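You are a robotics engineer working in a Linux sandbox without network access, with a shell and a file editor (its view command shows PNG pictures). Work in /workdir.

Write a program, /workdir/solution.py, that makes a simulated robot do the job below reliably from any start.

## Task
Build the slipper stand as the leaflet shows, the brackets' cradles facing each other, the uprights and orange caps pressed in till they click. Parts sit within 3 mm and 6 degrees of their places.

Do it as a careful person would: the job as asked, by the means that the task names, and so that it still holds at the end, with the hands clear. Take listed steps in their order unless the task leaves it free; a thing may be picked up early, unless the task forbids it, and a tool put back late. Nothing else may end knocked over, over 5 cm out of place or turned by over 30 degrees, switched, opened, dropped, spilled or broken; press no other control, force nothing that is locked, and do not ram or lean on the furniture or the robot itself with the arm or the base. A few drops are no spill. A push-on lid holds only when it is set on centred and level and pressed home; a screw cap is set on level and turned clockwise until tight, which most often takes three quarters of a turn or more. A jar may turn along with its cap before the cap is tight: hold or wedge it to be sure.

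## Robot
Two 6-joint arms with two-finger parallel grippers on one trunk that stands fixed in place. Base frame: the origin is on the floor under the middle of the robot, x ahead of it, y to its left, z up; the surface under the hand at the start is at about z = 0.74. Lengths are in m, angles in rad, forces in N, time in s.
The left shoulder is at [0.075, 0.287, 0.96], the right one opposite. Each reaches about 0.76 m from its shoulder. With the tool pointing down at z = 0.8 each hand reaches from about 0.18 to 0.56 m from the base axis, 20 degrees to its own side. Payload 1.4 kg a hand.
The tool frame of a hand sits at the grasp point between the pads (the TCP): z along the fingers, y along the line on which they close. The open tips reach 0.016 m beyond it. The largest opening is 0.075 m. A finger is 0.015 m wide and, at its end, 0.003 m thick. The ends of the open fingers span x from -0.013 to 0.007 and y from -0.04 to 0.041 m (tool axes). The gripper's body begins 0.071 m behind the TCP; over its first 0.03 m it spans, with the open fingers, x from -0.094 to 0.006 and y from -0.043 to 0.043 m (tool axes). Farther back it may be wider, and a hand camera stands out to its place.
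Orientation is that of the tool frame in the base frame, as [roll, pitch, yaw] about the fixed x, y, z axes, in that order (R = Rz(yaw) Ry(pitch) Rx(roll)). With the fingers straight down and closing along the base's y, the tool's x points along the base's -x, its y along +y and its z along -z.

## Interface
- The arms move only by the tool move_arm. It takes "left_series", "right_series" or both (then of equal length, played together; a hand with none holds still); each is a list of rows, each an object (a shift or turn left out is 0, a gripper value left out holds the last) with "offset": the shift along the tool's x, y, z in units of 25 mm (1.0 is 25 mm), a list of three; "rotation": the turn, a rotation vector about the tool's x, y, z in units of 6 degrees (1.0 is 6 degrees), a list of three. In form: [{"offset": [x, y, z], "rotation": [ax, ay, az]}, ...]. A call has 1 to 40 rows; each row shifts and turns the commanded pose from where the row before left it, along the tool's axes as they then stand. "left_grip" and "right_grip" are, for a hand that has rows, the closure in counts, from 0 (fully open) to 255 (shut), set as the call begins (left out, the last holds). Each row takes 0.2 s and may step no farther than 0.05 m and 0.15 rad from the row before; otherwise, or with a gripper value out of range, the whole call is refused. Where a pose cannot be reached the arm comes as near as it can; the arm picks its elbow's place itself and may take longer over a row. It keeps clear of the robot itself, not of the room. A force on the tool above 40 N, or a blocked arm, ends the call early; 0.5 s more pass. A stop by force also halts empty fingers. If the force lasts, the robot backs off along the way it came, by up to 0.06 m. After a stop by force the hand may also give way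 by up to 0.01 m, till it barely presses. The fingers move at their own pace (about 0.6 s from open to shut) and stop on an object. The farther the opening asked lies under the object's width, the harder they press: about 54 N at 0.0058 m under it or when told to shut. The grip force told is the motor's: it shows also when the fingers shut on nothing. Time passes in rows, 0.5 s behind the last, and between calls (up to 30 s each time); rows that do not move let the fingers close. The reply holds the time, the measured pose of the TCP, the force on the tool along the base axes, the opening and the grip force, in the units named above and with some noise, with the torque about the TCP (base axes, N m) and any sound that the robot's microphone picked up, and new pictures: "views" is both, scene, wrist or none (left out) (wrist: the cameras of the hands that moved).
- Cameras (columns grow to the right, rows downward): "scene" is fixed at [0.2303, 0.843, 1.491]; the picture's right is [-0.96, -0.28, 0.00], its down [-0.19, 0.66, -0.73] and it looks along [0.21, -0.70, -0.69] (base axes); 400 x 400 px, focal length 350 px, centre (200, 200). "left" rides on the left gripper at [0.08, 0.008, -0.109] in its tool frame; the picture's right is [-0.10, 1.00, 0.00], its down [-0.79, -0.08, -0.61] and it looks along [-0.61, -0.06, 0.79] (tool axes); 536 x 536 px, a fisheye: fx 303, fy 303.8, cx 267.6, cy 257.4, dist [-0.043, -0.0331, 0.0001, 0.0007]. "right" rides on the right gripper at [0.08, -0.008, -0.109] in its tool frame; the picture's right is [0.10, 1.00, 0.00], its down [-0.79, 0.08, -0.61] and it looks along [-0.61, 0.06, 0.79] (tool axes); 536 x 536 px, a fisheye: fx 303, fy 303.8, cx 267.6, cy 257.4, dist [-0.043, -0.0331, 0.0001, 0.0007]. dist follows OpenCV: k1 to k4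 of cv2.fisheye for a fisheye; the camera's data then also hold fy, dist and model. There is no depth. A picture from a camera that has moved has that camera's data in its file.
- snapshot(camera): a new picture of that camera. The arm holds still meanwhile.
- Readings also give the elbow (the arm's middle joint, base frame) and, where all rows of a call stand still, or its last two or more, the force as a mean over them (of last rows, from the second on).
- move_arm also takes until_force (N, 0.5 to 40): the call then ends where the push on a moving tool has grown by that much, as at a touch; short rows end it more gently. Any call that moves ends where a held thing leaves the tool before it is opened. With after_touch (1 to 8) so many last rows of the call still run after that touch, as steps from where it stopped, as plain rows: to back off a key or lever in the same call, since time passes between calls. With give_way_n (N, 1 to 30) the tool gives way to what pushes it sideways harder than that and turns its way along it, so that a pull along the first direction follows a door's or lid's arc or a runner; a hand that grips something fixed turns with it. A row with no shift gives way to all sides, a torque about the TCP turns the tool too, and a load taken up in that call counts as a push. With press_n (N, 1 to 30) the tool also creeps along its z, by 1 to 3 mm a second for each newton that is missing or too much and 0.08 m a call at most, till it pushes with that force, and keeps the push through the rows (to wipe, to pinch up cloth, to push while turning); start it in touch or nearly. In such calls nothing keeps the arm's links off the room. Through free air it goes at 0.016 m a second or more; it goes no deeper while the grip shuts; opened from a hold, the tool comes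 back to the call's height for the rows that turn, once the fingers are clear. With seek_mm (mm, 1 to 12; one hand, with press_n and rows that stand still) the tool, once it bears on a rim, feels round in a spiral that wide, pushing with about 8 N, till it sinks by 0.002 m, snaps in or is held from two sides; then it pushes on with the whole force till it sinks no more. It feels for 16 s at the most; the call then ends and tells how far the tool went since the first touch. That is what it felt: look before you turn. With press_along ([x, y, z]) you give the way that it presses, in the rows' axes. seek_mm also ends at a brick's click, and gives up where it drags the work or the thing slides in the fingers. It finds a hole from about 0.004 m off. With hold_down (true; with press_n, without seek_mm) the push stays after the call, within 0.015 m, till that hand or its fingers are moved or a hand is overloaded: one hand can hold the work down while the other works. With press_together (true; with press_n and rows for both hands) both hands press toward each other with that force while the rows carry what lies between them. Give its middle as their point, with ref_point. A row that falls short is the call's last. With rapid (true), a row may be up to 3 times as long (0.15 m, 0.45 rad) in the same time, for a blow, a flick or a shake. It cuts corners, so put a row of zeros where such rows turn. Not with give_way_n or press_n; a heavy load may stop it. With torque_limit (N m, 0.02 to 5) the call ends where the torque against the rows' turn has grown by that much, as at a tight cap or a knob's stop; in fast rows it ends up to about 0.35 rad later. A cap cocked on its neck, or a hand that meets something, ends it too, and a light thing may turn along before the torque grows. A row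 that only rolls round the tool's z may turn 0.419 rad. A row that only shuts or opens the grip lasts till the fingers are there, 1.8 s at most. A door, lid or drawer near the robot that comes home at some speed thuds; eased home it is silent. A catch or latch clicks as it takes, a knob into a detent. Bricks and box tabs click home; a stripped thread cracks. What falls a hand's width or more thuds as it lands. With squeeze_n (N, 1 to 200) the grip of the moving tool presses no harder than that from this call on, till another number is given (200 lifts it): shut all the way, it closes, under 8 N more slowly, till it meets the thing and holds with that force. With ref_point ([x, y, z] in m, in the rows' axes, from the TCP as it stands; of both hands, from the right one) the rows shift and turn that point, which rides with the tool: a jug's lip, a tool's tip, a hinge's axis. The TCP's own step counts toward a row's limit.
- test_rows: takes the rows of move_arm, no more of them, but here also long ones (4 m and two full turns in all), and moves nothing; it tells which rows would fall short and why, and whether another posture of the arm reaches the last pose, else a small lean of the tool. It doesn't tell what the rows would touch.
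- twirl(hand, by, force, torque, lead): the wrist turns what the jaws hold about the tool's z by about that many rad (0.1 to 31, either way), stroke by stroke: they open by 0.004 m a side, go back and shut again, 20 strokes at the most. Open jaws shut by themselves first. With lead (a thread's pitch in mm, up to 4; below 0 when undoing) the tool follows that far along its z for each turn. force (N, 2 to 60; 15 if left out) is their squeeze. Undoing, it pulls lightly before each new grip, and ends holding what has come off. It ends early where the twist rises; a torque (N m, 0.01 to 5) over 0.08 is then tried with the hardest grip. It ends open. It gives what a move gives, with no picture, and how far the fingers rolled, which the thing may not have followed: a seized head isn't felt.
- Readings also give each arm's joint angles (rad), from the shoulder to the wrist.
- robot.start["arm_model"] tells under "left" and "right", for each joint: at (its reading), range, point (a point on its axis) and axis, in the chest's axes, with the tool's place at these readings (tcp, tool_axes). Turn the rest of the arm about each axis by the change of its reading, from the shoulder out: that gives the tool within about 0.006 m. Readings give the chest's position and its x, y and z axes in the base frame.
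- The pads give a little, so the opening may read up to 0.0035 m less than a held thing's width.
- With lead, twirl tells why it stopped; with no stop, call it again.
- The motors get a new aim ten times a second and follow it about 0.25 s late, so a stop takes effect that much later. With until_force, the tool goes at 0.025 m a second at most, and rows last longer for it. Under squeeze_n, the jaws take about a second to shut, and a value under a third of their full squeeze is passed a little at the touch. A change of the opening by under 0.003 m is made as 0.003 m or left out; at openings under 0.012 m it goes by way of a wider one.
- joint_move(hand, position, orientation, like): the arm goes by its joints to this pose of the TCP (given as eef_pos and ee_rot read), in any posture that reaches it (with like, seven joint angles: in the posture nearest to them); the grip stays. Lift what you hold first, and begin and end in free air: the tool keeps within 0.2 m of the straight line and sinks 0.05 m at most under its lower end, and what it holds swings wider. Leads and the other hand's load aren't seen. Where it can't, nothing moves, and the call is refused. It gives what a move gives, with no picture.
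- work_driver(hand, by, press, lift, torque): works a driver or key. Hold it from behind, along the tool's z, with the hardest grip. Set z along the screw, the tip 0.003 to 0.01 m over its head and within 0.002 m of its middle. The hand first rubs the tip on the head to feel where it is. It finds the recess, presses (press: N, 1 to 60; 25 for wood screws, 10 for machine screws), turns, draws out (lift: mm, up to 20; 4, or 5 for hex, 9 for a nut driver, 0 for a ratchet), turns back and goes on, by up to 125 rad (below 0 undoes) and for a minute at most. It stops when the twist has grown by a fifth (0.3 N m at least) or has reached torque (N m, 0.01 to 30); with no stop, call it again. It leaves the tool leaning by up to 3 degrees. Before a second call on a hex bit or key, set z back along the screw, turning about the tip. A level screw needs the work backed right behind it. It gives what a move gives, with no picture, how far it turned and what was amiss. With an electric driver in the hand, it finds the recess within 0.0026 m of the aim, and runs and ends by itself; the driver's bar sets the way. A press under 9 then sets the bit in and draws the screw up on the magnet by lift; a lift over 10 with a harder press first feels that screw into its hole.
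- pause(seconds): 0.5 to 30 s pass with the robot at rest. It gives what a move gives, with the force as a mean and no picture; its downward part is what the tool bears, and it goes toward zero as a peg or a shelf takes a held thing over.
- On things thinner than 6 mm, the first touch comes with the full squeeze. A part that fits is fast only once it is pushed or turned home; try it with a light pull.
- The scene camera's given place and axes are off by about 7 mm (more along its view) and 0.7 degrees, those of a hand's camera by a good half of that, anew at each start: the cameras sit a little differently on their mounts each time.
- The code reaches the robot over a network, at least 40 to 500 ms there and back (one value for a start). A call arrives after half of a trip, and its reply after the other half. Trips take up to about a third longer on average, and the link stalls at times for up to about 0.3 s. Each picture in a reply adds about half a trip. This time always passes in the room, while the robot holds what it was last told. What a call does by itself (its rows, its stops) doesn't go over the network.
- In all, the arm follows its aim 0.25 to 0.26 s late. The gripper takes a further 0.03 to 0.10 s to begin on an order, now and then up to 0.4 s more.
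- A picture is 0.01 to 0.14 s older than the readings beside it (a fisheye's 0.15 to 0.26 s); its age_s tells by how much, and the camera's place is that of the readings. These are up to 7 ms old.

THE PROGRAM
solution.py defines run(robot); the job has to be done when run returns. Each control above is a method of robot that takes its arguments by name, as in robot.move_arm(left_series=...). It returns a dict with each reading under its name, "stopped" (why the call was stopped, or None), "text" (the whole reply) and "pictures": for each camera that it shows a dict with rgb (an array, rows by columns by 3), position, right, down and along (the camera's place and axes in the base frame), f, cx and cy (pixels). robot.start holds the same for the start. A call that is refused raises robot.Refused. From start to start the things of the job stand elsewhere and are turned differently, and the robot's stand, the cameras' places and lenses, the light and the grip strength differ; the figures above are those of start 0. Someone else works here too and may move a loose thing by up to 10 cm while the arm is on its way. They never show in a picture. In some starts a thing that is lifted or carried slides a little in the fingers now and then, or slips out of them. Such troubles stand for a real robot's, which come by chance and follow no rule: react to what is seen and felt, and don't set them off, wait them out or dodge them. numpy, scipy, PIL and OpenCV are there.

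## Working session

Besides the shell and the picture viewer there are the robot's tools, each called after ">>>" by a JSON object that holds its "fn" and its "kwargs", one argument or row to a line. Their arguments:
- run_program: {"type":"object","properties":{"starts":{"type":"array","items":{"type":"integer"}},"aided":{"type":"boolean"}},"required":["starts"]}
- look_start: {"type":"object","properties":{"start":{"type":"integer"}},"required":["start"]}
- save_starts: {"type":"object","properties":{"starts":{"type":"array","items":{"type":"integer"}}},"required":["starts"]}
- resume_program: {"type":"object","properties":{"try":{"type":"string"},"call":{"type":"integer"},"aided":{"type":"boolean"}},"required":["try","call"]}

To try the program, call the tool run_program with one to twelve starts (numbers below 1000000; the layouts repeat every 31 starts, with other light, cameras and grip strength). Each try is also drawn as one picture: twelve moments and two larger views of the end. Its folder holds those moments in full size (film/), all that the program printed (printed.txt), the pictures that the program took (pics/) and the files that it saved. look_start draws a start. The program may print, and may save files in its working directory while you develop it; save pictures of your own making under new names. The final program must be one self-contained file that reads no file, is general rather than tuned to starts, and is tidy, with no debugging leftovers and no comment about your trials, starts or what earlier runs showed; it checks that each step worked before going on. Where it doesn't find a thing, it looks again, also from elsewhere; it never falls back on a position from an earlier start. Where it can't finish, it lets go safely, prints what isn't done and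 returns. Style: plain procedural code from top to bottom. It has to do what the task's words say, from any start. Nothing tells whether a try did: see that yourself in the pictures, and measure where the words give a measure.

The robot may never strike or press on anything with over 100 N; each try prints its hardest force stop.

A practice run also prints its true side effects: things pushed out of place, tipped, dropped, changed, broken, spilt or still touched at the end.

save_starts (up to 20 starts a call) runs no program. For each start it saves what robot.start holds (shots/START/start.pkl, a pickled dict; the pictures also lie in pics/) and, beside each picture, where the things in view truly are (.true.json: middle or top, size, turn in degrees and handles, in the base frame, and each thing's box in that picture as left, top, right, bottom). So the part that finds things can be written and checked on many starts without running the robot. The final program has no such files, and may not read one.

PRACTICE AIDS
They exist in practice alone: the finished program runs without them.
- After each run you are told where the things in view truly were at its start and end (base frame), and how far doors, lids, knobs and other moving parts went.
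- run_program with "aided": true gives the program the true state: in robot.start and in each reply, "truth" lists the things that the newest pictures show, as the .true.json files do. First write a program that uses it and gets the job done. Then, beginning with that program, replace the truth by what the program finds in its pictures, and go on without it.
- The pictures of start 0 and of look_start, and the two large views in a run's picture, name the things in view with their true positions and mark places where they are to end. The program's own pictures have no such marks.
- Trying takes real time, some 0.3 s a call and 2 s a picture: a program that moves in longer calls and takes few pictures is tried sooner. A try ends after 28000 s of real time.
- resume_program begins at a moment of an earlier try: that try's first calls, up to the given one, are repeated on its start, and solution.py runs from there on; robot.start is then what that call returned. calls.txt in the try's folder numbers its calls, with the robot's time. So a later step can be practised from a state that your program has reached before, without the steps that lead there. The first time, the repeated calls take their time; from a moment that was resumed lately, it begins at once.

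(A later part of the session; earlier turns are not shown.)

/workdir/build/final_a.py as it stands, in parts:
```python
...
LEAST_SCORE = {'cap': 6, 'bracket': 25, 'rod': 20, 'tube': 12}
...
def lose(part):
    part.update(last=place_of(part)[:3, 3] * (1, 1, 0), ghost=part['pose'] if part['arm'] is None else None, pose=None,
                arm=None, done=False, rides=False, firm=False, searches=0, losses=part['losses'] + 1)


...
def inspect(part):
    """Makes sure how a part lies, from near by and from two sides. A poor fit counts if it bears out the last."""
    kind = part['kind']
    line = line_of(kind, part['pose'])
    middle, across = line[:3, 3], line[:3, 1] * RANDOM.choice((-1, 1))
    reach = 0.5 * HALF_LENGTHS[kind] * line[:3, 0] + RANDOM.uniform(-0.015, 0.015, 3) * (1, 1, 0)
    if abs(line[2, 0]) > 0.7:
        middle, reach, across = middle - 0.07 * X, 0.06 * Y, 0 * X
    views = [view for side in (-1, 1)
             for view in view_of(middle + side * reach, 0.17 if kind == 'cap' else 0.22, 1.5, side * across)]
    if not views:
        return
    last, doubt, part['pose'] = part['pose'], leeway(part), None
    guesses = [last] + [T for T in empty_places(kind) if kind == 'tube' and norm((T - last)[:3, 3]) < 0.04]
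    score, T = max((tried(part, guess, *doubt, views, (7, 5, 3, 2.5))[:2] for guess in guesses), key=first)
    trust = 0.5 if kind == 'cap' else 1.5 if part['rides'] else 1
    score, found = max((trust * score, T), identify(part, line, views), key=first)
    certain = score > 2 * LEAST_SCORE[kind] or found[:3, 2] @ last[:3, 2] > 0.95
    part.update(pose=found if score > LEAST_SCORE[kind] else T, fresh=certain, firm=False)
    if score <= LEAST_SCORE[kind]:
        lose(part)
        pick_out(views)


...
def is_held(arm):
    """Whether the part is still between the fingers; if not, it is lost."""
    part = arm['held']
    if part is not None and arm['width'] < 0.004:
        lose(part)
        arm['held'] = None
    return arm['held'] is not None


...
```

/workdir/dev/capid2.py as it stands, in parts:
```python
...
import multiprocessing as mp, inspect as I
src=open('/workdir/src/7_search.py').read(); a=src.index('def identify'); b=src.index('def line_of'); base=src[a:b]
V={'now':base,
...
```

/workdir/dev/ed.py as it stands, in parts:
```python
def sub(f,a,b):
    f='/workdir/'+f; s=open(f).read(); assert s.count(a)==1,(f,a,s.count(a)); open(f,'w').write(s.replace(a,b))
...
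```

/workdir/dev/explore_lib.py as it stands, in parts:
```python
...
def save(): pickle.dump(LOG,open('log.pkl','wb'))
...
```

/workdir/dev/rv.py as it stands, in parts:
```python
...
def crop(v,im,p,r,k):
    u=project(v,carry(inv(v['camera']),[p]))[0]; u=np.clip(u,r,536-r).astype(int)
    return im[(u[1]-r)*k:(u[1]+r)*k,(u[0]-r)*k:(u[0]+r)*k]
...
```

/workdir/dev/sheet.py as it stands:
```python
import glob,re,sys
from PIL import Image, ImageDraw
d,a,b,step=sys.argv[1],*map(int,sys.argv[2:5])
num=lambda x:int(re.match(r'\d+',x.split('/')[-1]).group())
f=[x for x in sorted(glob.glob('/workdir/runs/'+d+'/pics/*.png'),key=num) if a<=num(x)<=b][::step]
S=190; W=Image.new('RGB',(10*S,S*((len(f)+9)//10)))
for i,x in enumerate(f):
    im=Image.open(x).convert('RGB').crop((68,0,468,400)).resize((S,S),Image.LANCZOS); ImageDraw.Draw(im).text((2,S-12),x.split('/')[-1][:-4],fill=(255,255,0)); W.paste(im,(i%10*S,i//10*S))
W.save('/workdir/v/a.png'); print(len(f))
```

View /workdir/v/a.png

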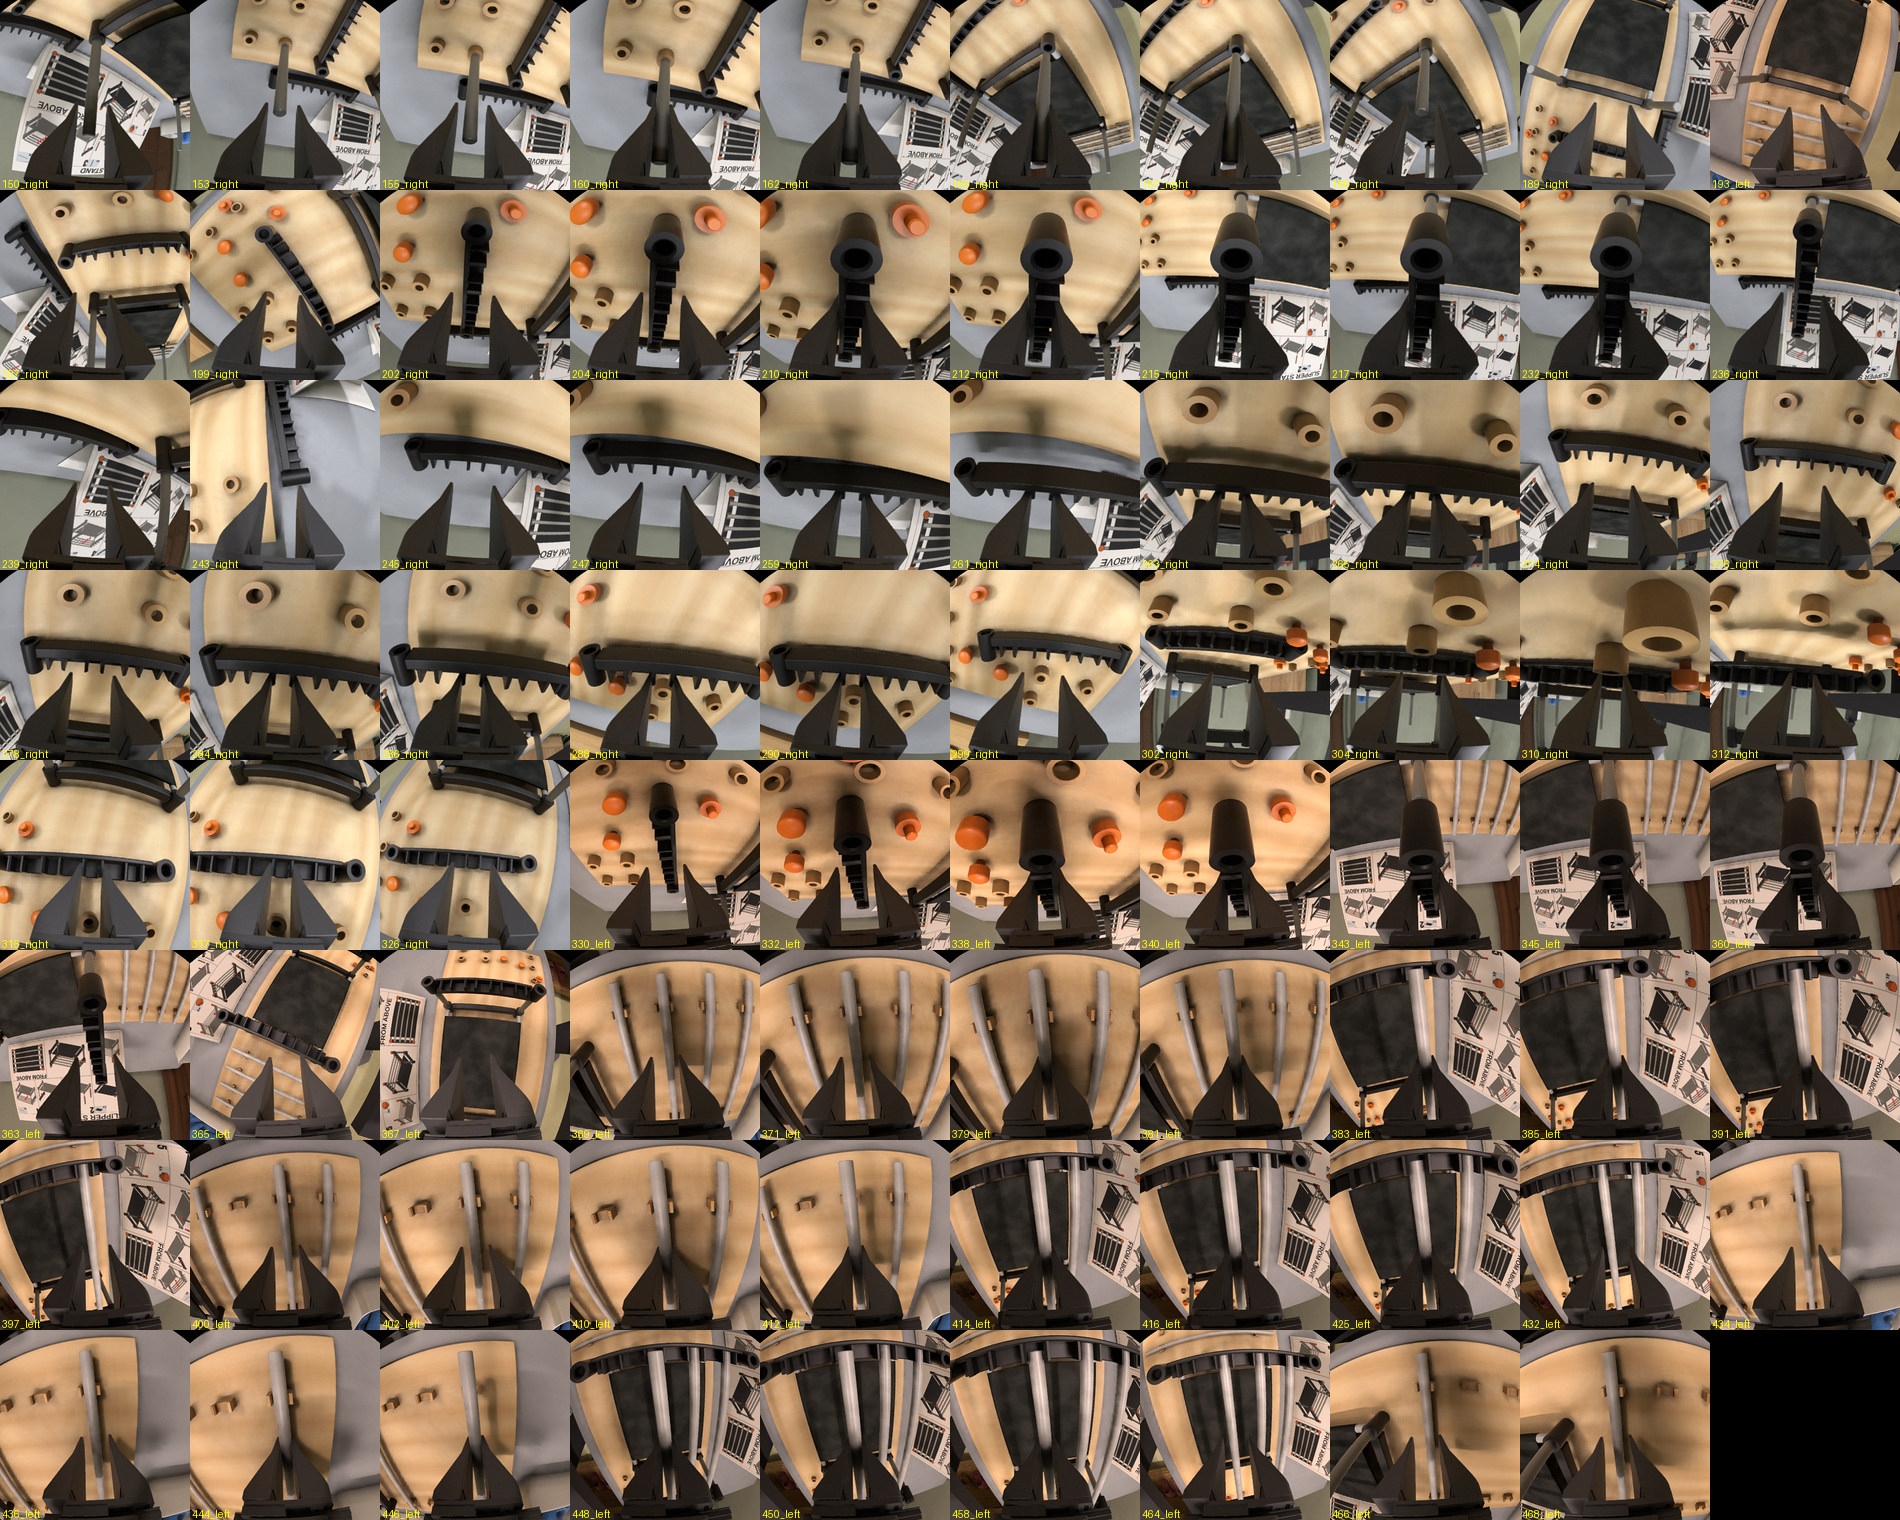

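```bash
cd /workdir/dev; python - <<'E'
from ed import *
sub('src/8_handle.py','''    if part is not None and arm['width'] < 0.004:
        lose(part)
''','''    if part is not None and arm['width'] < 0.004:
        print(f"A {part['kind']} has slipped out of the {arm['hand']} hand.")
        lose(part)
''')
sub('src/7_search.py','''    if score <= LEAST_SCORE[kind]:
        lose(part)
''','''    if score <= LEAST_SCORE[kind]:
        print(f'A {kind} is not where it was last seen.')
        lose(part)
''')
E
./mk.sh dev/dbg.py dev/log.py dev/y1.py; OMP_NUM_THREADS=1 timeout 280 python smoke.py 4 | tail -3; ./mk.sh; cd ..; diff build/final_a.py solution.py; cp solution.py build/final_b.py; md5sum solution.py
```

```text
2061 solution.py
The stand is built.
4 robot 986s cpu 39 done 14 plans 23
1877 solution.py
1499a1500
>         print(f'A {kind} is not where it was last seen.')
1522a1524
>         print(f"A {part['kind']} has slipped out of the {arm['hand']} hand.")
cb3b880e6a57d55644a61f3252e72eb6  solution.py
```

>>> {"fn": "run_program", "kwargs": {
  "starts": [1057,1058,1059,1060,1061,1062,1063,1064,1065,1066,1067,1068]
}}

```text
start 1057: the program ran to its end; ended at 1204 s after 623 calls; force stops 0; side effects: none; picture: runs/028_start1057/film.png
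truly, at the start (base frame, m): side bracket middle [0.505, -0.106, 0.772], turned -90.0 degrees; side bracket middle [0.586, -0.165, 0.77], turned 92.0 degrees; shelf rod middle [0.47, 0.331, 0.768], turned 0.0 degrees; shelf rod middle [0.47, 0.386, 0.768], turned 0.0 degrees; shelf rod middle [0.47, 0.441, 0.768], turned 0.0 degrees; shelf rod middle [0.47, 0.496, 0.768], turned 0.0 degrees; upright tube middle [0.505, -0.235, 0.827], turned -90.0 degrees; upright tube middle [0.505, -0.295, 0.827], turned -90.0 degrees; upright tube middle [0.585, -0.235, 0.827], turned -90.0 degrees; upright tube middle [0.585, -0.295, 0.827], turned -90.0 degrees; corner cap middle [0.452, -0.205, 0.764], turned 76.0 degrees; corner cap middle [0.402, -0.147, 0.764], turned 57.0 degrees; corner cap middle [0.444, -0.31, 0.764], turned 150.0 degrees; corner cap middle [0.354, -0.319, 0.764], turned 76.0 degrees; slipper stand bottom middle [0.5, 0.11, 0.775], turned -90.0 degrees; slipper stand board middle [0.47, 0.11, 0.755], turned -90.0 degrees
truly, at the end (base frame, m): side bracket middle [0.503, 0.26, 0.928], turned -90.0 degrees; side bracket middle [0.5, -0.039, 0.928], turned 89.0 degrees; shelf rod middle [0.438, 0.112, 0.929], turned -91.0 degrees; shelf rod middle [0.564, 0.111, 0.929], turned -91.0 degrees; shelf rod middle [0.522, 0.111, 0.929], turned -91.0 degrees; shelf rod middle [0.481, 0.112, 0.929], turned -91.0 degrees; upright tube middle [0.408, 0.261, 0.853], turned -36.0 degrees; upright tube middle [0.405, -0.039, 0.853], turned -70.0 degrees; upright tube middle [0.595, -0.041, 0.853], turned -68.0 degrees; corner cap middle [0.408, 0.261, 0.95], turned 116.0 degrees; corner cap middle [0.598, 0.26, 0.95], turned 90.0 degrees; corner cap middle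 [0.595, -0.04, 0.95], turned 173.0 degrees; corner cap middle [0.405, -0.038, 0.95], turned 162.0 degrees
A bracket has slipped out of the left hand.
The stand is built.

start 1058: the program ran to its end; ended at 1345 s after 662 calls; force stops 0; side effects: none; picture: runs/028_start1058/film.png
truly, at the start (base frame, m): side bracket middle [0.555, -0.256, 0.772], turned -90.0 degrees; side bracket middle [0.555, -0.314, 0.772], turned 90.0 degrees; shelf rod middle [0.52, 0.181, 0.768], turned 0.0 degrees; shelf rod middle [0.52, 0.236, 0.768], turned 0.0 degrees; shelf rod middle [0.52, 0.291, 0.768], turned 0.0 degrees; shelf rod middle [0.52, 0.346, 0.768], turned 0.0 degrees; upright tube middle [0.555, -0.385, 0.827], turned -90.0 degrees; upright tube middle [0.555, -0.445, 0.827], turned -90.0 degrees; upright tube middle [0.635, -0.385, 0.827], turned -90.0 degrees; upright tube middle [0.635, -0.445, 0.827], turned -90.0 degrees; corner cap middle [0.45, -0.358, 0.764], turned 178.0 degrees; corner cap middle [0.495, -0.432, 0.764], turned 139.0 degrees; corner cap middle [0.409, -0.348, 0.764], turned 91.0 degrees; corner cap middle [0.438, -0.458, 0.764], turned 28.0 degrees
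truly, at the end (base frame, m): side bracket middle [0.548, 0.108, 0.928], turned -89.0 degrees; side bracket middle [0.552, -0.191, 0.928], turned 91.0 degrees; shelf rod middle [0.487, -0.041, 0.929], turned -89.0 degrees; shelf rod middle [0.571, -0.04, 0.929], turned -89.0 degrees; shelf rod middle [0.613, -0.039, 0.929], turned -89.0 degrees; shelf rod middle [0.529, -0.041, 0.929], turned -89.0 degrees; upright tube middle [0.453, 0.107, 0.853], turned -32.0 degrees; upright tube middle [0.643, 0.11, 0.853], turned -51.0 degrees; upright tube middle [0.647, -0.19, 0.853], turned -70.0 degrees; upright tube middle [0.457, -0.193, 0.853], turned -69.0 degrees; corner cap middle [0.647, -0.19, 0.95], turned -152.0 degrees; corner cap middle [0.453, 0.108, 0.95], turned -166.0 degrees; corner cap middle [0.457, -0.192, 0.95], turned 156.0 degrees; corner cap middle [0.643, 0.11, 0.95], turned 118.0 degrees
A bracket is not where it was last seen.
The stand is built.

start 1059: the program ran to its end; ended at 1342 s after 694 calls; force stops 0; side effects: none; picture: runs/028_start1059/film.png
truly, at the start (base frame, m): side bracket middle [0.555, -0.205, 0.772], turned -90.0 degrees; side bracket middle [0.555, -0.264, 0.772], turned 90.0 degrees; shelf rod middle [0.52, 0.231, 0.768], turned 0.0 degrees; shelf rod middle [0.52, 0.286, 0.768], turned 0.0 degrees; shelf rod middle [0.52, 0.341, 0.768], turned 0.0 degrees; shelf rod middle [0.52, 0.396, 0.768], turned 0.0 degrees; upright tube middle [0.555, -0.335, 0.827], turned -90.0 degrees; upright tube middle [0.555, -0.395, 0.827], turned -90.0 degrees; upright tube middle [0.635, -0.335, 0.827], turned -90.0 degrees; upright tube middle [0.635, -0.395, 0.827], turned -90.0 degrees; corner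 cap middle [0.517, -0.409, 0.764], turned -64.0 degrees; corner cap middle [0.474, -0.406, 0.764], turned 105.0 degrees; corner cap middle [0.416, -0.416, 0.764], turned 90.0 degrees; corner cap middle [0.493, -0.316, 0.764], turned -8.0 degrees
truly, at the end (base frame, m): side bracket middle [0.546, 0.16, 0.928], turned -89.0 degrees; side bracket middle [0.55, -0.139, 0.928], turned 91.0 degrees; shelf rod middle [0.485, 0.01, 0.929], turned -89.0 degrees; shelf rod middle [0.611, 0.012, 0.929], turned -89.0 degrees; shelf rod middle [0.569, 0.011, 0.929], turned -89.0 degrees; shelf rod middle [0.527, 0.011, 0.929], turned -89.0 degrees; upright tube middle [0.641, 0.161, 0.853], turned -20.0 degrees; upright tube middle [0.451, 0.159, 0.853], turned -29.0 degrees; upright tube middle [0.645, -0.139, 0.853], turned -63.0 degrees; upright tube middle [0.455, -0.141, 0.853], turned -59.0 degrees; corner cap middle [0.645, -0.138, 0.95], turned -60.0 degrees; corner cap middle [0.641, 0.162, 0.95], turned -158.0 degrees; corner cap middle [0.455, -0.141, 0.95], turned 173.0 degrees; corner cap middle [0.451, 0.159, 0.95], turned 38.0 degrees
A cap has slipped out of the right hand.
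The stand is built.

start 1060: the program ran to its end; ended at 1366 s after 711 calls; force stops 0; side effects: none; picture: runs/028_start1060/film.png
truly, at the start (base frame, m): side bracket middle [0.455, -0.156, 0.772], turned -90.0 degrees; side bracket middle [0.422, -0.369, 0.769], turned -1.0 degrees; shelf rod middle [0.42, 0.281, 0.768], turned 0.0 degrees; shelf rod middle [0.42, 0.336, 0.768], turned 0.0 degrees; shelf rod middle [0.42, 0.391, 0.768], turned 0.0 degrees; shelf rod middle [0.42, 0.446, 0.768], turned 0.0 degrees; upright tube middle [0.455, -0.285, 0.827], turned -90.0 degrees; upright tube middle [0.455, -0.345, 0.827], turned -90.0 degrees; upright tube middle [0.535, -0.285, 0.827], turned -90.0 degrees; upright tube middle [0.535, -0.345, 0.827], turned -90.0 degrees; corner cap middle [0.37, -0.299, 0.764], turned -3.0 degrees; corner cap middle [0.37, -0.2, 0.764], turned 77.0 degrees; corner cap middle [0.296, -0.264, 0.764], turned 40.0 degrees; corner cap middle [0.533, -0.233, 0.764], turned 87.0 degrees; blue football shirt middle [0.616, 0.6, 0.782], its own corners (two of the hem, then the upper outer ends) [[0.552, 0.607, 0.746], [0.631, 0.624, 0.745], [0.644, 0.526, 0.77], [0.561, 0.651, 0.745]], the middle of its top edge [0.709, 0.54, 0.746], 15% lying open; small laundry basket middle [0.615, 0.595, 0.782], turned -90.0 degrees
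truly, at the end (base frame, m): side bracket middle [0.451, 0.21, 0.928], turned -90.0 degrees; side bracket middle [0.451, -0.088, 0.928], turned 90.0 degrees; shelf rod middle [0.43, 0.062, 0.929], turned -90.0 degrees; shelf rod middle [0.514, 0.062, 0.929], turned -90.0 degrees; shelf rod middle [0.388, 0.06, 0.929], turned -90.0 degrees; shelf rod middle [0.473, 0.062, 0.929], turned -90.0 degrees; upright tube middle [0.545, 0.211, 0.853], turned -41.0 degrees; upright tube middle [0.355, 0.211, 0.853], turned -18.0 degrees; upright tube middle [0.546, -0.089, 0.853], turned -69.0 degrees; upright tube middle [0.356, -0.089, 0.853], turned -47.0 degrees; corner cap middle [0.356, -0.089, 0.95], turned 165.0 degrees; corner cap middle [0.546, 0.212, 0.95], turned 121.0 degrees; corner cap middle [0.356, 0.211, 0.95], turned 108.0 degrees; corner cap middle [0.546, -0.088, 0.95], turned 105.0 degrees
A rod has slipped out of the left hand.
A cap is not where it was last seen.
The stand is built.

start 1061: the program ran to its end; ended at 1104 s after 597 calls; force stops 0; side effects: none; picture: runs/028_start1061/film.png
truly, at the start (base frame, m): side bracket middle [0.455, -0.205, 0.772], turned -90.0 degrees; side bracket middle [0.521, -0.272, 0.77], turned -93.0 degrees; shelf rod middle [0.42, 0.231, 0.768], turned 0.0 degrees; shelf rod middle [0.42, 0.286, 0.768], turned 0.0 degrees; shelf rod middle [0.42, 0.341, 0.768], turned 0.0 degrees; shelf rod middle [0.42, 0.396, 0.768], turned 0.0 degrees; upright tube middle [0.455, -0.335, 0.827], turned -90.0 degrees; upright tube middle [0.455, -0.395, 0.827], turned -90.0 degrees; upright tube middle [0.535, -0.335, 0.827], turned -90.0 degrees; upright tube middle [0.535, -0.395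, 0.827], turned -90.0 degrees; corner cap middle [0.298, -0.301, 0.764], turned 91.0 degrees; corner cap middle [0.411, -0.341, 0.764], turned -3.0 degrees; corner cap middle [0.34, -0.295, 0.764], turned -132.0 degrees; corner cap middle [0.359, -0.412, 0.764], turned -95.0 degrees; slipper stand bottom middle [0.45, 0.01, 0.775], turned -90.0 degrees; slipper stand board middle [0.42, 0.01, 0.755], turned -90.0 degrees
truly, at the end (base frame, m): side bracket middle [0.46, 0.158, 0.928], turned -90.0 degrees; side bracket middle [0.459, -0.14, 0.928], turned 90.0 degrees; shelf rod middle [0.397, 0.01, 0.929], turned -90.0 degrees; shelf rod middle [0.522, 0.01, 0.929], turned -90.0 degrees; shelf rod middle [0.48, 0.01, 0.929], turned -90.0 degrees; shelf rod middle [0.439, 0.01, 0.929], turned -90.0 degrees; upright tube middle [0.555, -0.141, 0.853], turned -69.0 degrees; upright tube middle [0.365, 0.159, 0.853], turned -18.0 degrees; upright tube middle [0.365, -0.141, 0.853], turned 108.0 degrees; corner cap middle [0.555, 0.159, 0.95], turned 144.0 degrees; corner cap middle [0.365, 0.159, 0.95], turned 43.0 degrees; corner cap middle [0.364, -0.141, 0.95], turned -88.0 degrees; corner cap middle [0.554, -0.141, 0.95], turned -37.0 degrees
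The stand is built.

start 1062: the program ran to its end; ended at 1528 s after 752 calls; force stops 0; side effects: none; picture: runs/028_start1062/film.png
truly, at the start (base frame, m): side bracket middle [0.405, -0.106, 0.772], turned -90.0 degrees; side bracket middle [0.405, -0.164, 0.772], turned 90.0 degrees; shelf rod middle [0.37, 0.331, 0.768], turned 0.0 degrees; shelf rod middle [0.37, 0.386, 0.768], turned 0.0 degrees; shelf rod middle [0.37, 0.441, 0.768], turned 0.0 degrees; shelf rod middle [0.37, 0.496, 0.768], turned 0.0 degrees; upright tube middle [0.405, -0.235, 0.827], turned -90.0 degrees; upright tube middle [0.405, -0.295, 0.827], turned -90.0 degrees; upright tube middle [0.485, -0.235, 0.827], turned -90.0 degrees; upright tube middle [0.485, -0.295, 0.827], turned -90.0 degrees; corner cap middle [0.31, -0.224, 0.764], turned -127.0 degrees; corner cap middle [0.357, -0.223, 0.764], turned -47.0 degrees; corner cap middle [0.326, -0.309, 0.764], turned 1.0 degrees; corner cap middle [0.26, -0.264, 0.764], turned -15.0 degrees; slipper stand bottom middle [0.4, 0.11, 0.775], turned -90.0 degrees; slipper stand board middle [0.37, 0.11, 0.755], turned -90.0 degrees
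truly, at the end (base frame, m): side bracket middle [0.398, 0.261, 0.928], turned -90.0 degrees; side bracket middle [0.4, -0.038, 0.928], turned 90.0 degrees; shelf rod middle [0.335, 0.112, 0.929], turned -90.0 degrees; shelf rod middle [0.42, 0.112, 0.929], turned -90.0 degrees; shelf rod middle [0.378, 0.112, 0.929], turned -90.0 degrees; shelf rod middle [0.462, 0.112, 0.929], turned -90.0 degrees; upright tube middle [0.493, 0.262, 0.853], turned -33.0 degrees; upright tube middle [0.303, 0.261, 0.853], turned -15.0 degrees; upright tube middle [0.304, -0.039, 0.853], turned 107.0 degrees; upright tube middle [0.494, -0.038, 0.853], turned -70.0 degrees; corner cap middle [0.493, 0.262, 0.95], turned -65.0 degrees; corner cap middle [0.303, 0.261, 0.95], turned 28.0 degrees; corner cap middle [0.495, -0.038, 0.95], turned 87.0 degrees; corner cap middle [0.305, -0.039, 0.95], turned -134.0 degrees; slipper stand bottom middle [0.399, 0.111, 0.775], turned -90.0 degrees; slipper stand board middle [0.37, 0.11, 0.755], turned -90.0 degrees
The stand is built.

start 1063: the program ran to its end; ended at 1753 s after 773 calls; force stops 0; side effects: none; picture: runs/028_start1063/film.png
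truly, at the start (base frame, m): side bracket middle [0.405, -0.105, 0.772], turned -90.0 degrees; side bracket middle [0.405, -0.164, 0.772], turned 90.0 degrees; shelf rod middle [0.37, 0.331, 0.768], turned 0.0 degrees; shelf rod middle [0.37, 0.386, 0.768], turned 0.0 degrees; shelf rod middle [0.37, 0.441, 0.768], turned 0.0 degrees; shelf rod middle [0.37, 0.496, 0.768], turned 0.0 degrees; upright tube middle [0.405, -0.235, 0.827], turned -90.0 degrees; upright tube middle [0.405, -0.295, 0.827], turned -90.0 degrees; upright tube middle [0.485, -0.235, 0.827], turned -90.0 degrees; upright tube middle [0.485, -0.295, 0.827], turned -90.0 degrees; corner cap middle [0.32, -0.22, 0.764], turned 146.0 degrees; corner cap middle [0.339, -0.321, 0.764], turned 102.0 degrees; corner cap middle [0.446, -0.202, 0.764], turned 92.0 degrees; corner cap middle [0.232, -0.143, 0.764], turned 21.0 degrees; slipper stand bottom middle [0.4, 0.11, 0.775], turned -90.0 degrees; slipper stand board middle [0.37, 0.11, 0.755], turned -90.0 degrees
truly, at the end (base frame, m): side bracket middle [0.401, 0.261, 0.928], turned -91.0 degrees; side bracket middle [0.398, -0.037, 0.928], turned 89.0 degrees; shelf rod middle [0.336, 0.114, 0.929], turned -90.0 degrees; shelf rod middle [0.462, 0.112, 0.929], turned -91.0 degrees; shelf rod middle [0.42, 0.113, 0.929], turned -91.0 degrees; shelf rod middle [0.378, 0.113, 0.929], turned -91.0 degrees; upright tube middle [0.495, 0.261, 0.853], turned -38.0 degrees; upright tube middle [0.492, -0.039, 0.853], turned -88.0 degrees; upright tube middle [0.302, -0.037, 0.853], turned 78.0 degrees; corner cap middle [0.496, 0.261, 0.95], turned -147.0 degrees; corner cap middle [0.493, -0.039, 0.95], turned 77.0 degrees; corner cap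 middle [0.306, 0.263, 0.95], turned 150.0 degrees; corner cap middle [0.303, -0.037, 0.95], turned -100.0 degrees; slipper stand bottom middle [0.399, 0.112, 0.775], turned -91.0 degrees
A bracket has slipped out of the right hand.
A cap is not where it was last seen.
A cap is not where it was last seen.
A cap is not where it was last seen.
A cap is not where it was last seen.
A cap is not where it was last seen.
A cap is not where it was last seen.
A cap is not where it was last seen.
The stand is built.

start 1064: the program ran to its end; ended at 1069 s after 581 calls; force stops 0; side effects: none; picture: runs/028_start1064/film.png
truly, at the start (base frame, m): side bracket middle [0.455, -0.056, 0.772], turned -90.0 degrees; side bracket middle [0.455, -0.114, 0.772], turned 90.0 degrees; shelf rod middle [0.42, 0.381, 0.768], turned 0.0 degrees; shelf rod middle [0.42, 0.436, 0.768], turned 0.0 degrees; shelf rod middle [0.42, 0.491, 0.768], turned 0.0 degrees; shelf rod middle [0.42, 0.546, 0.768], turned 0.0 degrees; upright tube middle [0.455, -0.185, 0.827], turned -90.0 degrees; upright tube middle [0.455, -0.245, 0.827], turned -90.0 degrees; upright tube middle [0.535, -0.185, 0.827], turned -90.0 degrees; upright tube middle [0.535, -0.245, 0.827], turned -90.0 degrees; corner cap middle [0.415, -0.204, 0.764], turned 123.0 degrees; corner cap middle [0.337, -0.251, 0.764], turned -30.0 degrees; corner cap middle [0.362, -0.183, 0.764], turned 156.0 degrees; corner cap middle [0.41, -0.257, 0.764], turned -3.0 degrees; stiff brush middle [0.171, -0.798, 0.802], turned 79.0 degrees; slipper stand bottom middle [0.45, 0.16, 0.775], turned -90.0 degrees
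truly, at the end (base frame, m): side bracket middle [0.45, 0.307, 0.928], turned -90.0 degrees; side bracket middle [0.448, 0.009, 0.928], turned 90.0 degrees; shelf rod middle [0.387, 0.159, 0.929], turned -90.0 degrees; shelf rod middle [0.512, 0.158, 0.929], turned -90.0 degrees; shelf rod middle [0.471, 0.159, 0.929], turned -90.0 degrees; shelf rod middle [0.429, 0.159, 0.929], turned -90.0 degrees; upright tube middle [0.545, 0.307, 0.853], turned -35.0 degrees; upright tube middle [0.355, 0.308, 0.853], turned -26.0 degrees; upright tube middle [0.353, 0.008, 0.853], turned -67.0 degrees; upright tube middle [0.543, 0.007, 0.853], turned -81.0 degrees; corner cap middle [0.543, 0.007, 0.95], turned 159.0 degrees; corner cap middle [0.355, 0.309, 0.95], turned 44.0 degrees; corner cap middle [0.545, 0.307, 0.95], turned -149.0 degrees; corner cap middle [0.353, 0.009, 0.95], turned 22.0 degrees; slipper stand bottom middle [0.449, 0.158, 0.775], turned -90.0 degrees; slipper stand board middle [0.42, 0.16, 0.755], turned -90.0 degrees
The stand is built.

start 1065: the program ran to its end; ended at 1422 s after 902 calls; force stops 1, the hardest at 40 N; side effects: none; picture: runs/028_start1065/film.png
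truly, at the start (base frame, m): side bracket middle [0.505, -0.056, 0.772], turned -90.0 degrees; side bracket middle [0.505, -0.114, 0.772], turned 90.0 degrees; shelf rod middle [0.47, 0.381, 0.768], turned 0.0 degrees; shelf rod middle [0.47, 0.436, 0.768], turned 0.0 degrees; shelf rod middle [0.47, 0.491, 0.768], turned 0.0 degrees; shelf rod middle [0.47, 0.546, 0.768], turned 0.0 degrees; upright tube middle [0.505, -0.185, 0.827], turned -90.0 degrees; upright tube middle [0.505, -0.245, 0.827], turned -90.0 degrees; upright tube middle [0.585, -0.185, 0.827], turned -90.0 degrees; upright tube middle [0.585, -0.245, 0.827], turned -90.0 degrees; corner cap middle [0.356, -0.166, 0.764], turned 124.0 degrees; corner cap middle [0.345, -0.125, 0.768], turned -90.0 degrees; corner cap middle [0.457, -0.251, 0.764], turned -98.0 degrees; corner cap middle [0.381, -0.241, 0.764], turned -176.0 degrees; slipper stand bottom middle [0.5, 0.16, 0.775], turned -90.0 degrees; slipper stand board middle [0.47, 0.16, 0.755], turned -90.0 degrees
truly, at the end (base frame, m): side bracket middle [0.434, 0.297, 0.928], turned -79.0 degrees; side bracket middle [0.491, 0.004, 0.928], turned 101.0 degrees; shelf rod middle [0.442, 0.147, 0.929], turned -79.0 degrees; shelf rod middle [0.524, 0.163, 0.929], turned -79.0 degrees; shelf rod middle [0.483, 0.155, 0.929], turned -79.0 degrees; shelf rod middle [0.401, 0.139, 0.929], turned -79.0 degrees; upright tube middle [0.526, 0.316, 0.853], turned 94.0 degrees; upright tube middle [0.34, 0.28, 0.853], turned -31.0 degrees; upright tube middle [0.397, -0.015, 0.853], turned -59.0 degrees; upright tube middle [0.584, 0.021, 0.853], turned -76.0 degrees; corner cap middle [0.34, 0.28, 0.95], turned -151.0 degrees; corner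 cap middle [0.527, 0.316, 0.95], turned -24.0 degrees; corner cap middle [0.584, 0.022, 0.95], turned -95.0 degrees; corner cap middle [0.397, -0.015, 0.95], turned -143.0 degrees; slipper stand bottom middle [0.462, 0.151, 0.775], turned -79.0 degrees
A tube is not where it was last seen.
The stand is built.

start 1066: the program ran to its end; ended at 1577 s after 779 calls; force stops 0; side effects: none; picture: runs/028_start1066/film.png
truly, at the start (base frame, m): side bracket middle [0.305, -0.229, 0.77], turned -13.0 degrees; side bracket middle [0.41, -0.314, 0.77], turned -7.0 degrees; shelf rod middle [0.47, 0.281, 0.768], turned 0.0 degrees; shelf rod middle [0.47, 0.336, 0.768], turned 0.0 degrees; shelf rod middle [0.47, 0.391, 0.768], turned 0.0 degrees; shelf rod middle [0.47, 0.446, 0.768], turned 0.0 degrees; upright tube middle [0.505, -0.285, 0.827], turned -90.0 degrees; upright tube middle [0.505, -0.345, 0.827], turned -90.0 degrees; upright tube middle [0.585, -0.285, 0.827], turned -90.0 degrees; upright tube middle [0.585, -0.345, 0.827], turned -90.0 degrees; corner cap middle [0.478, -0.212, 0.764], turned 62.0 degrees; corner cap middle [0.344, -0.366, 0.764], turned -33.0 degrees; corner cap middle [0.542, -0.255, 0.764], turned 103.0 degrees; corner cap middle [0.583, -0.211, 0.764], turned 145.0 degrees; slipper stand bottom middle [0.5, 0.06, 0.775], turned -90.0 degrees
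truly, at the end (base frame, m): side bracket middle [0.498, 0.208, 0.928], turned -91.0 degrees; side bracket middle [0.494, -0.092, 0.928], turned 89.0 degrees; shelf rod middle [0.476, 0.059, 0.929], turned -91.0 degrees; shelf rod middle [0.56, 0.058, 0.929], turned -91.0 degrees; shelf rod middle [0.518, 0.059, 0.929], turned -91.0 degrees; shelf rod middle [0.434, 0.058, 0.929], turned -91.0 degrees; upright tube middle [0.593, 0.207, 0.853], turned -22.0 degrees; upright tube middle [0.403, 0.209, 0.853], turned -21.0 degrees; upright tube middle [0.59, -0.093, 0.853], turned -71.0 degrees; upright tube middle [0.4, -0.091, 0.853], turned -51.0 degrees; corner cap middle [0.593, 0.207, 0.95], turned 104.0 degrees; corner cap middle [0.589, -0.093, 0.95], turned 62.0 degrees; corner cap middle [0.403, 0.209, 0.95], turned 129.0 degrees; corner cap middle [0.399, -0.091, 0.95], turned 159.0 degrees
A rod has slipped out of the left hand.
A rod is not where it was last seen.
The stand is built.

start 1067: the program ran to its end; ended at 1294 s after 714 calls; force stops 0; side effects: none; picture: runs/028_start1067/film.png
truly, at the start (base frame, m): side bracket middle [0.555, -0.206, 0.772], turned -90.0 degrees; side bracket middle [0.555, -0.264, 0.772], turned 90.0 degrees; shelf rod middle [0.52, 0.231, 0.768], turned 0.0 degrees; shelf rod middle [0.52, 0.286, 0.768], turned 0.0 degrees; shelf rod middle [0.52, 0.341, 0.768], turned 0.0 degrees; shelf rod middle [0.52, 0.396, 0.768], turned 0.0 degrees; upright tube middle [0.555, -0.335, 0.827], turned -90.0 degrees; upright tube middle [0.555, -0.395, 0.827], turned -90.0 degrees; upright tube middle [0.635, -0.335, 0.827], turned -90.0 degrees; upright tube middle [0.635, -0.395, 0.827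], turned -90.0 degrees; corner cap middle [0.415, -0.234, 0.764], turned 64.0 degrees; corner cap middle [0.473, -0.358, 0.764], turned 134.0 degrees; corner cap middle [0.413, -0.429, 0.764], turned 165.0 degrees; corner cap middle [0.458, -0.415, 0.764], turned 116.0 degrees; slipper stand bottom middle [0.55, 0.01, 0.775], turned -90.0 degrees; slipper stand board middle [0.52, 0.01, 0.755], turned -90.0 degrees
truly, at the end (base frame, m): side bracket middle [0.551, 0.16, 0.928], turned -90.0 degrees; side bracket middle [0.55, -0.139, 0.928], turned 90.0 degrees; shelf rod middle [0.488, 0.012, 0.929], turned -90.0 degrees; shelf rod middle [0.613, 0.012, 0.929], turned -90.0 degrees; shelf rod middle [0.572, 0.012, 0.929], turned -90.0 degrees; shelf rod middle [0.529, 0.012, 0.929], turned -90.0 degrees; upright tube middle [0.645, 0.161, 0.853], turned -19.0 degrees; upright tube middle [0.455, 0.161, 0.853], turned -30.0 degrees; upright tube middle [0.645, -0.139, 0.853], turned -65.0 degrees; upright tube middle [0.455, -0.139, 0.853], turned -59.0 degrees; corner cap middle [0.455, -0.14, 0.95], turned 114.0 degrees; corner cap middle [0.456, 0.161, 0.95], turned 179.0 degrees; corner cap middle [0.645, -0.139, 0.95], turned -130.0 degrees; corner cap middle [0.646, 0.161, 0.95], turned -117.0 degrees
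A cap is not where it was last seen.
The stand is built.

start 1068: the program ran to its end; ended at 1436 s after 823 calls; force stops 0; side effects: none; picture: runs/028_start1068/film.png
truly, at the start (base frame, m): side bracket middle [0.555, -0.206, 0.772], turned -90.0 degrees; side bracket middle [0.631, -0.268, 0.77], turned 104.0 degrees; shelf rod middle [0.52, 0.231, 0.768], turned 0.0 degrees; shelf rod middle [0.52, 0.286, 0.768], turned 0.0 degrees; shelf rod middle [0.52, 0.341, 0.768], turned 0.0 degrees; shelf rod middle [0.52, 0.396, 0.768], turned 0.0 degrees; upright tube middle [0.555, -0.335, 0.827], turned -90.0 degrees; upright tube middle [0.555, -0.395, 0.827], turned -90.0 degrees; upright tube middle [0.635, -0.335, 0.827], turned -90.0 degrees; upright tube middle [0.635, -0.395, 0.827], turned -90.0 degrees; corner cap middle [0.458, -0.375, 0.764], turned 164.0 degrees; corner cap middle [0.457, -0.32, 0.764], turned 29.0 degrees; corner cap middle [0.405, -0.362, 0.764], turned -11.0 degrees; corner cap middle [0.453, -0.506, 0.751], turned -82.0 degrees
truly, at the end (base frame, m): side bracket middle [0.547, 0.159, 0.928], turned -90.0 degrees; side bracket middle [0.545, -0.14, 0.928], turned 90.0 degrees; shelf rod middle [0.483, 0.01, 0.929], turned -90.0 degrees; shelf rod middle [0.61, 0.01, 0.929], turned -90.0 degrees; shelf rod middle [0.568, 0.01, 0.929], turned -90.0 degrees; shelf rod middle [0.525, 0.01, 0.929], turned -90.0 degrees; upright tube middle [0.642, 0.159, 0.853], turned -22.0 degrees; upright tube middle [0.452, 0.16, 0.853], turned -47.0 degrees; upright tube middle [0.641, -0.141, 0.853], turned -69.0 degrees; upright tube middle [0.45, -0.14, 0.853], turned -54.0 degrees; corner cap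 middle [0.64, -0.141, 0.95], turned -171.0 degrees; corner cap middle [0.642, 0.159, 0.95], turned 173.0 degrees; corner cap middle [0.45, -0.141, 0.95], turned 172.0 degrees; corner cap middle [0.452, 0.16, 0.95], turned -115.0 degrees
The stand is built.
```

```bash
cd /workdir; grep -n joint_move runs/028_start1065/calls.txt | head -8 | tr '\n' ';'; ls runs/028_start1065/film | tr '\n' ' '; python dev/sheet.py 028_start1065 14 330 1
```

```text
260:260 335.0 s joint_move;264:264 347.9 s joint_move;274:274 394.7 s joint_move;316:316 462.3 s joint_move;352:352 518.9 s joint_move;370:370 542.0 s joint_move;449:449 644.8 s joint_move;455:455 664.2 s joint_move;00_0s.png 01_45s.png 02_119s.png 03_168s.png 04_231s.png 05_317s.png 06_498s.png 07_688s.png 08_894s.png 09_1047s.png 10_1234s.png 11_1422s.png 47
```

View /workdir/v/a.png

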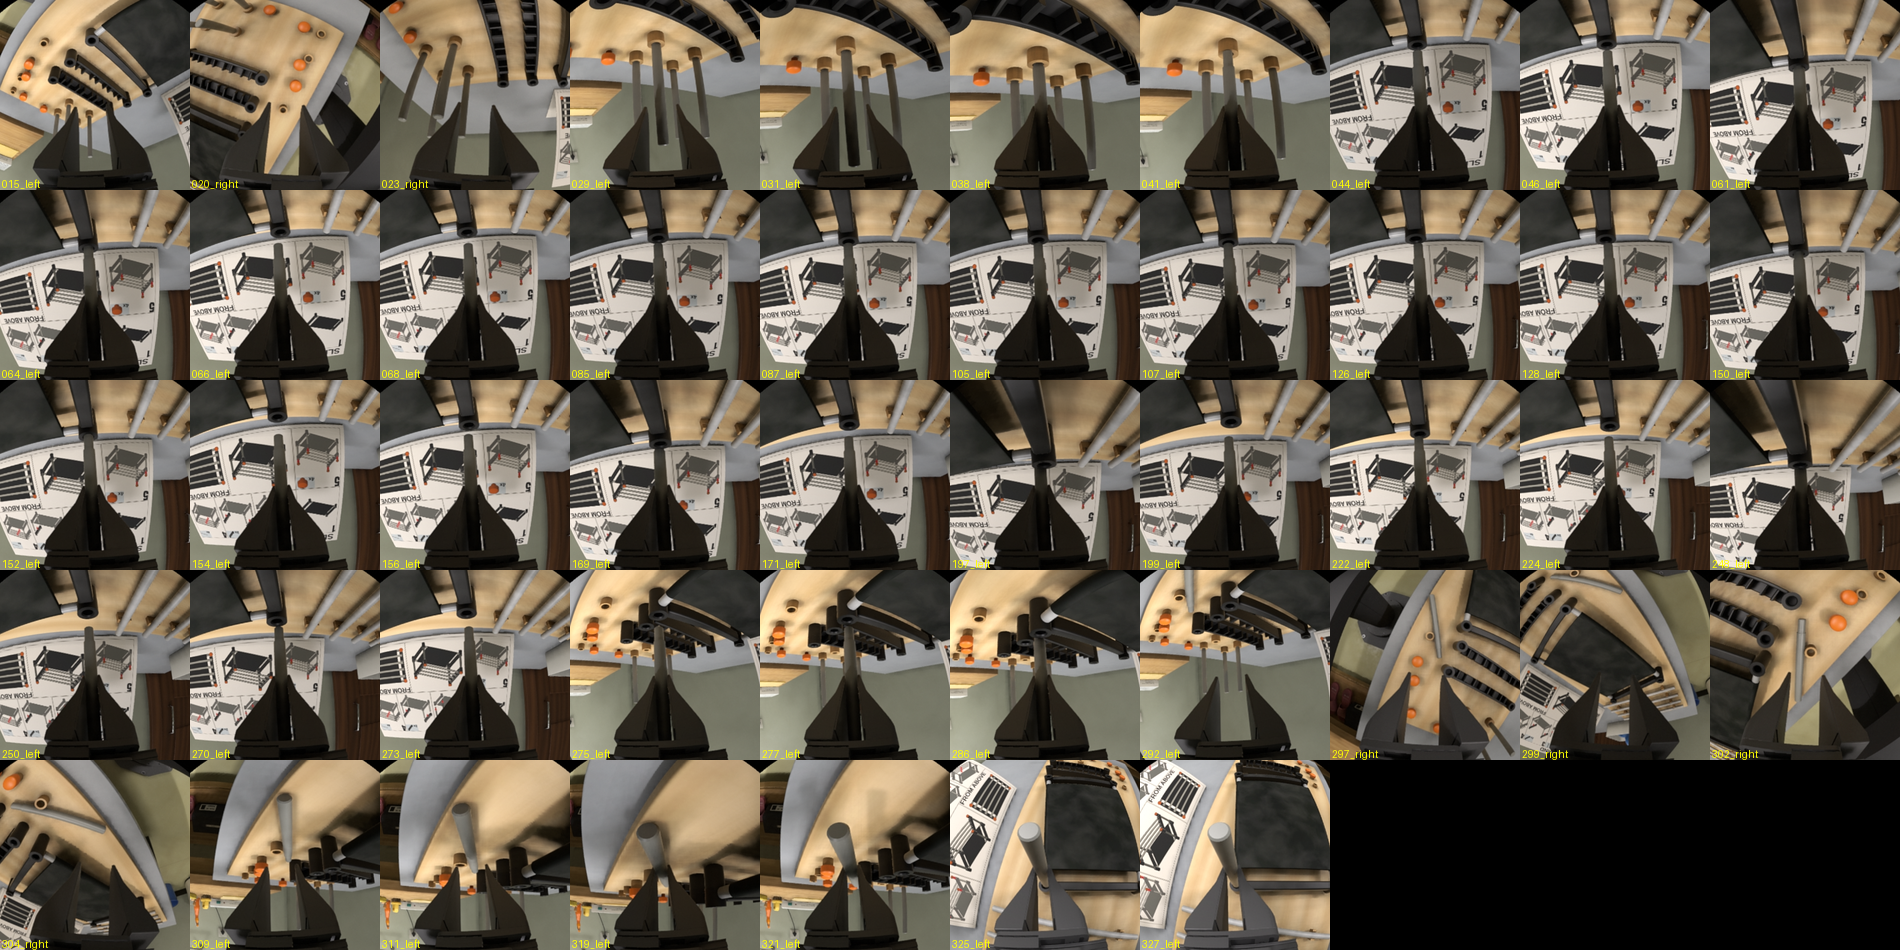

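```bash
cd /workdir; python - <<'E'
from PIL import Image, ImageDraw
ns=[31,38,41,44,46,61,64,68,85,105,126,150]
W=Image.new('RGB',(6*300,2*560))
for i,n in enumerate(ns):
    im=Image.open('runs/028_start1065/pics/%03d_left.png'%n).convert('RGB').crop((188,50,338,330)).resize((300,560),Image.BICUBIC).point(lambda v:int(255*(v/255)**0.6))
    ImageDraw.Draw(im).text((3,3),str(n),fill=(255,255,0)); W.paste(im,(i%6*300,i//6*560))
W.save('v/a.png')
E
grep -n -A40 'PLAN tube' runs/026_start1034/log.txt | head -24 | cut -c1-230; cat runs/028_start1065/pics/046_left.json | head -c 600
```

```text
15:[16 59s] PLAN tube2 left cost 15.1 grasp [ -1   2   2  56 120 -26] to [125 150 101   0   0  50] final cpu 1
16-[16 59s] CHECKPOINT move1
17-[19 109s]   travel left True 50s miss [ 1.5 -0.8 -5.5] q [-46  58  54  22   2   6] w 0.0304
18-[20 109s] look left True 0.97 jump [-1.   2.4 -3.2] stand [0. 0. 0.] | tube2 100/100 [ 0.1  0.  -0.6  0.   0.   0. ]
19-[22 111s] look left True 0.96 jump [-0.8  0.5 -0.9] stand [0. 0. 0.] | tube2 104/104 [ 0.   0.1 -0.2 -0.1  0.  -0. ]
20-[25 114s]   settle [ 1.8 -0.6 -3.1 -0.1 -0.1  0.4] -> [-0.2  0.6 -0.6  0.3  0.3  0.2] n 2 None
21-[29 117s]   settle [ 1.4 -1.3 -6.1  0.3  0.3  0.2] -> [-2.5  1.8 -1.7  0.9  0.9  0.1] n 4 None
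22-[31 119s] look left True 0.95 jump [-0.4  0.9 -0.8] stand [0. 0. 0.] | tube2 38/38 [ 0.1  0.1  0.1 -0.   0.   0. ]
23-[32 122s] PICK True w 0.0118
24-[33 122s] look left True 0.95 jump [0.1 0.6 0.8] stand [0. 0. 0.] | tube2 49/52 [-0.1  0.  -0.1 -0.  -0.   0. ]
25-[34 129s]   travel left True 7s miss [2.2 0.8 5.2] q [ 1 33 95  6  0  4] w 0.0118
26-[35 129s] look left True 0.95 jump [-0.4 -0.2 -0.8] stand [ 0. -0. -0.] | tube2 47/47 [ 0.3 -0.1  0.2 -0.   0.   0. ]
27-[37 131s] look left True 0.95 jump [-0.1  0.  -0.2] stand [ 0. -0. -0.] | tube2 40/41 [-0.  0. -0. -0. -0.  0.]
28-[37 131s]   settle [ 1.1  0.2 -1.5  0.1 -0.3 -0. ] -> [ 1.1  0.2 -1.5  0.1 -0.3 -0. ] n 0 None
29-[48 140s]   lower (1.1 -0.3 -24.0) (0.6 -0.5 -23.8) (0.8 -0.7 -20.7) (-2.0 0.3 -19.5) (-1.0 -0.4 -17.7) (0.2 -0.4 -16.7) (1.1 -0.2 -9.7) (0.8 -0.5 -5.0) (0.5 -0.9 -0.0) (0.4 -1.1 -0.3) (0.1 -0.9 -0.1) end [ 0.1 -0.9 -0.1  0.2 -
30-[49 141s]   push 5 moved [ 0.6 -3.4  0.9 -0.1 -0.2 -0.2] F [ 0.1  1.3 11.1] w 0.0118
31-[50 142s]   push 9 moved [ 0.3  1.6  0.5 -0.  -0.1  0.2] F [ 0.6  0.1 14.7] w 0.0118
32-[50 142s] PRESS None
33-[51 143s]   push 13 moved [-1.5 -0.5 -0.4 -0.1  0.3 -0.1] F [-1.3  0.2 18.6] w 0.0118
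34-[52 144s]   push 16 moved [-3.  -0.2 -2.3 -0.   0.4  0. ] F [-0.2  0.  18.4] w 0.0118
35-[53 145s] TEXT move_arm heard: snap
36-[53 145s]   push 19 moved [-1.1  0.6 -2.6 -0.1  0.3  0.1] F [-0.6 -0.9 20.9] w 0.0118
37-[53 145s] PRESS None
38-[54 147s]   push 0 moved [ 4.7  0.4  1.4  0.5 -0.9 -0.3] F [2.4 0.  1.8] w 0.0118
{"position": [0.4629, 0.3209, 0.8889], "right": [0.0892, 0.988, 0.1262], "down": [0.1022, -0.1351, 0.9856], "along": [0.9907, -0.0751, -0.113], "f": 303.0, "cx": 267.6, "cy": 257.4, "fy": 303.8, "dist": [-0.043, -0.0331, 0.0001, 0.0007], "model": "fisheye", "age_s": 0.211}
```

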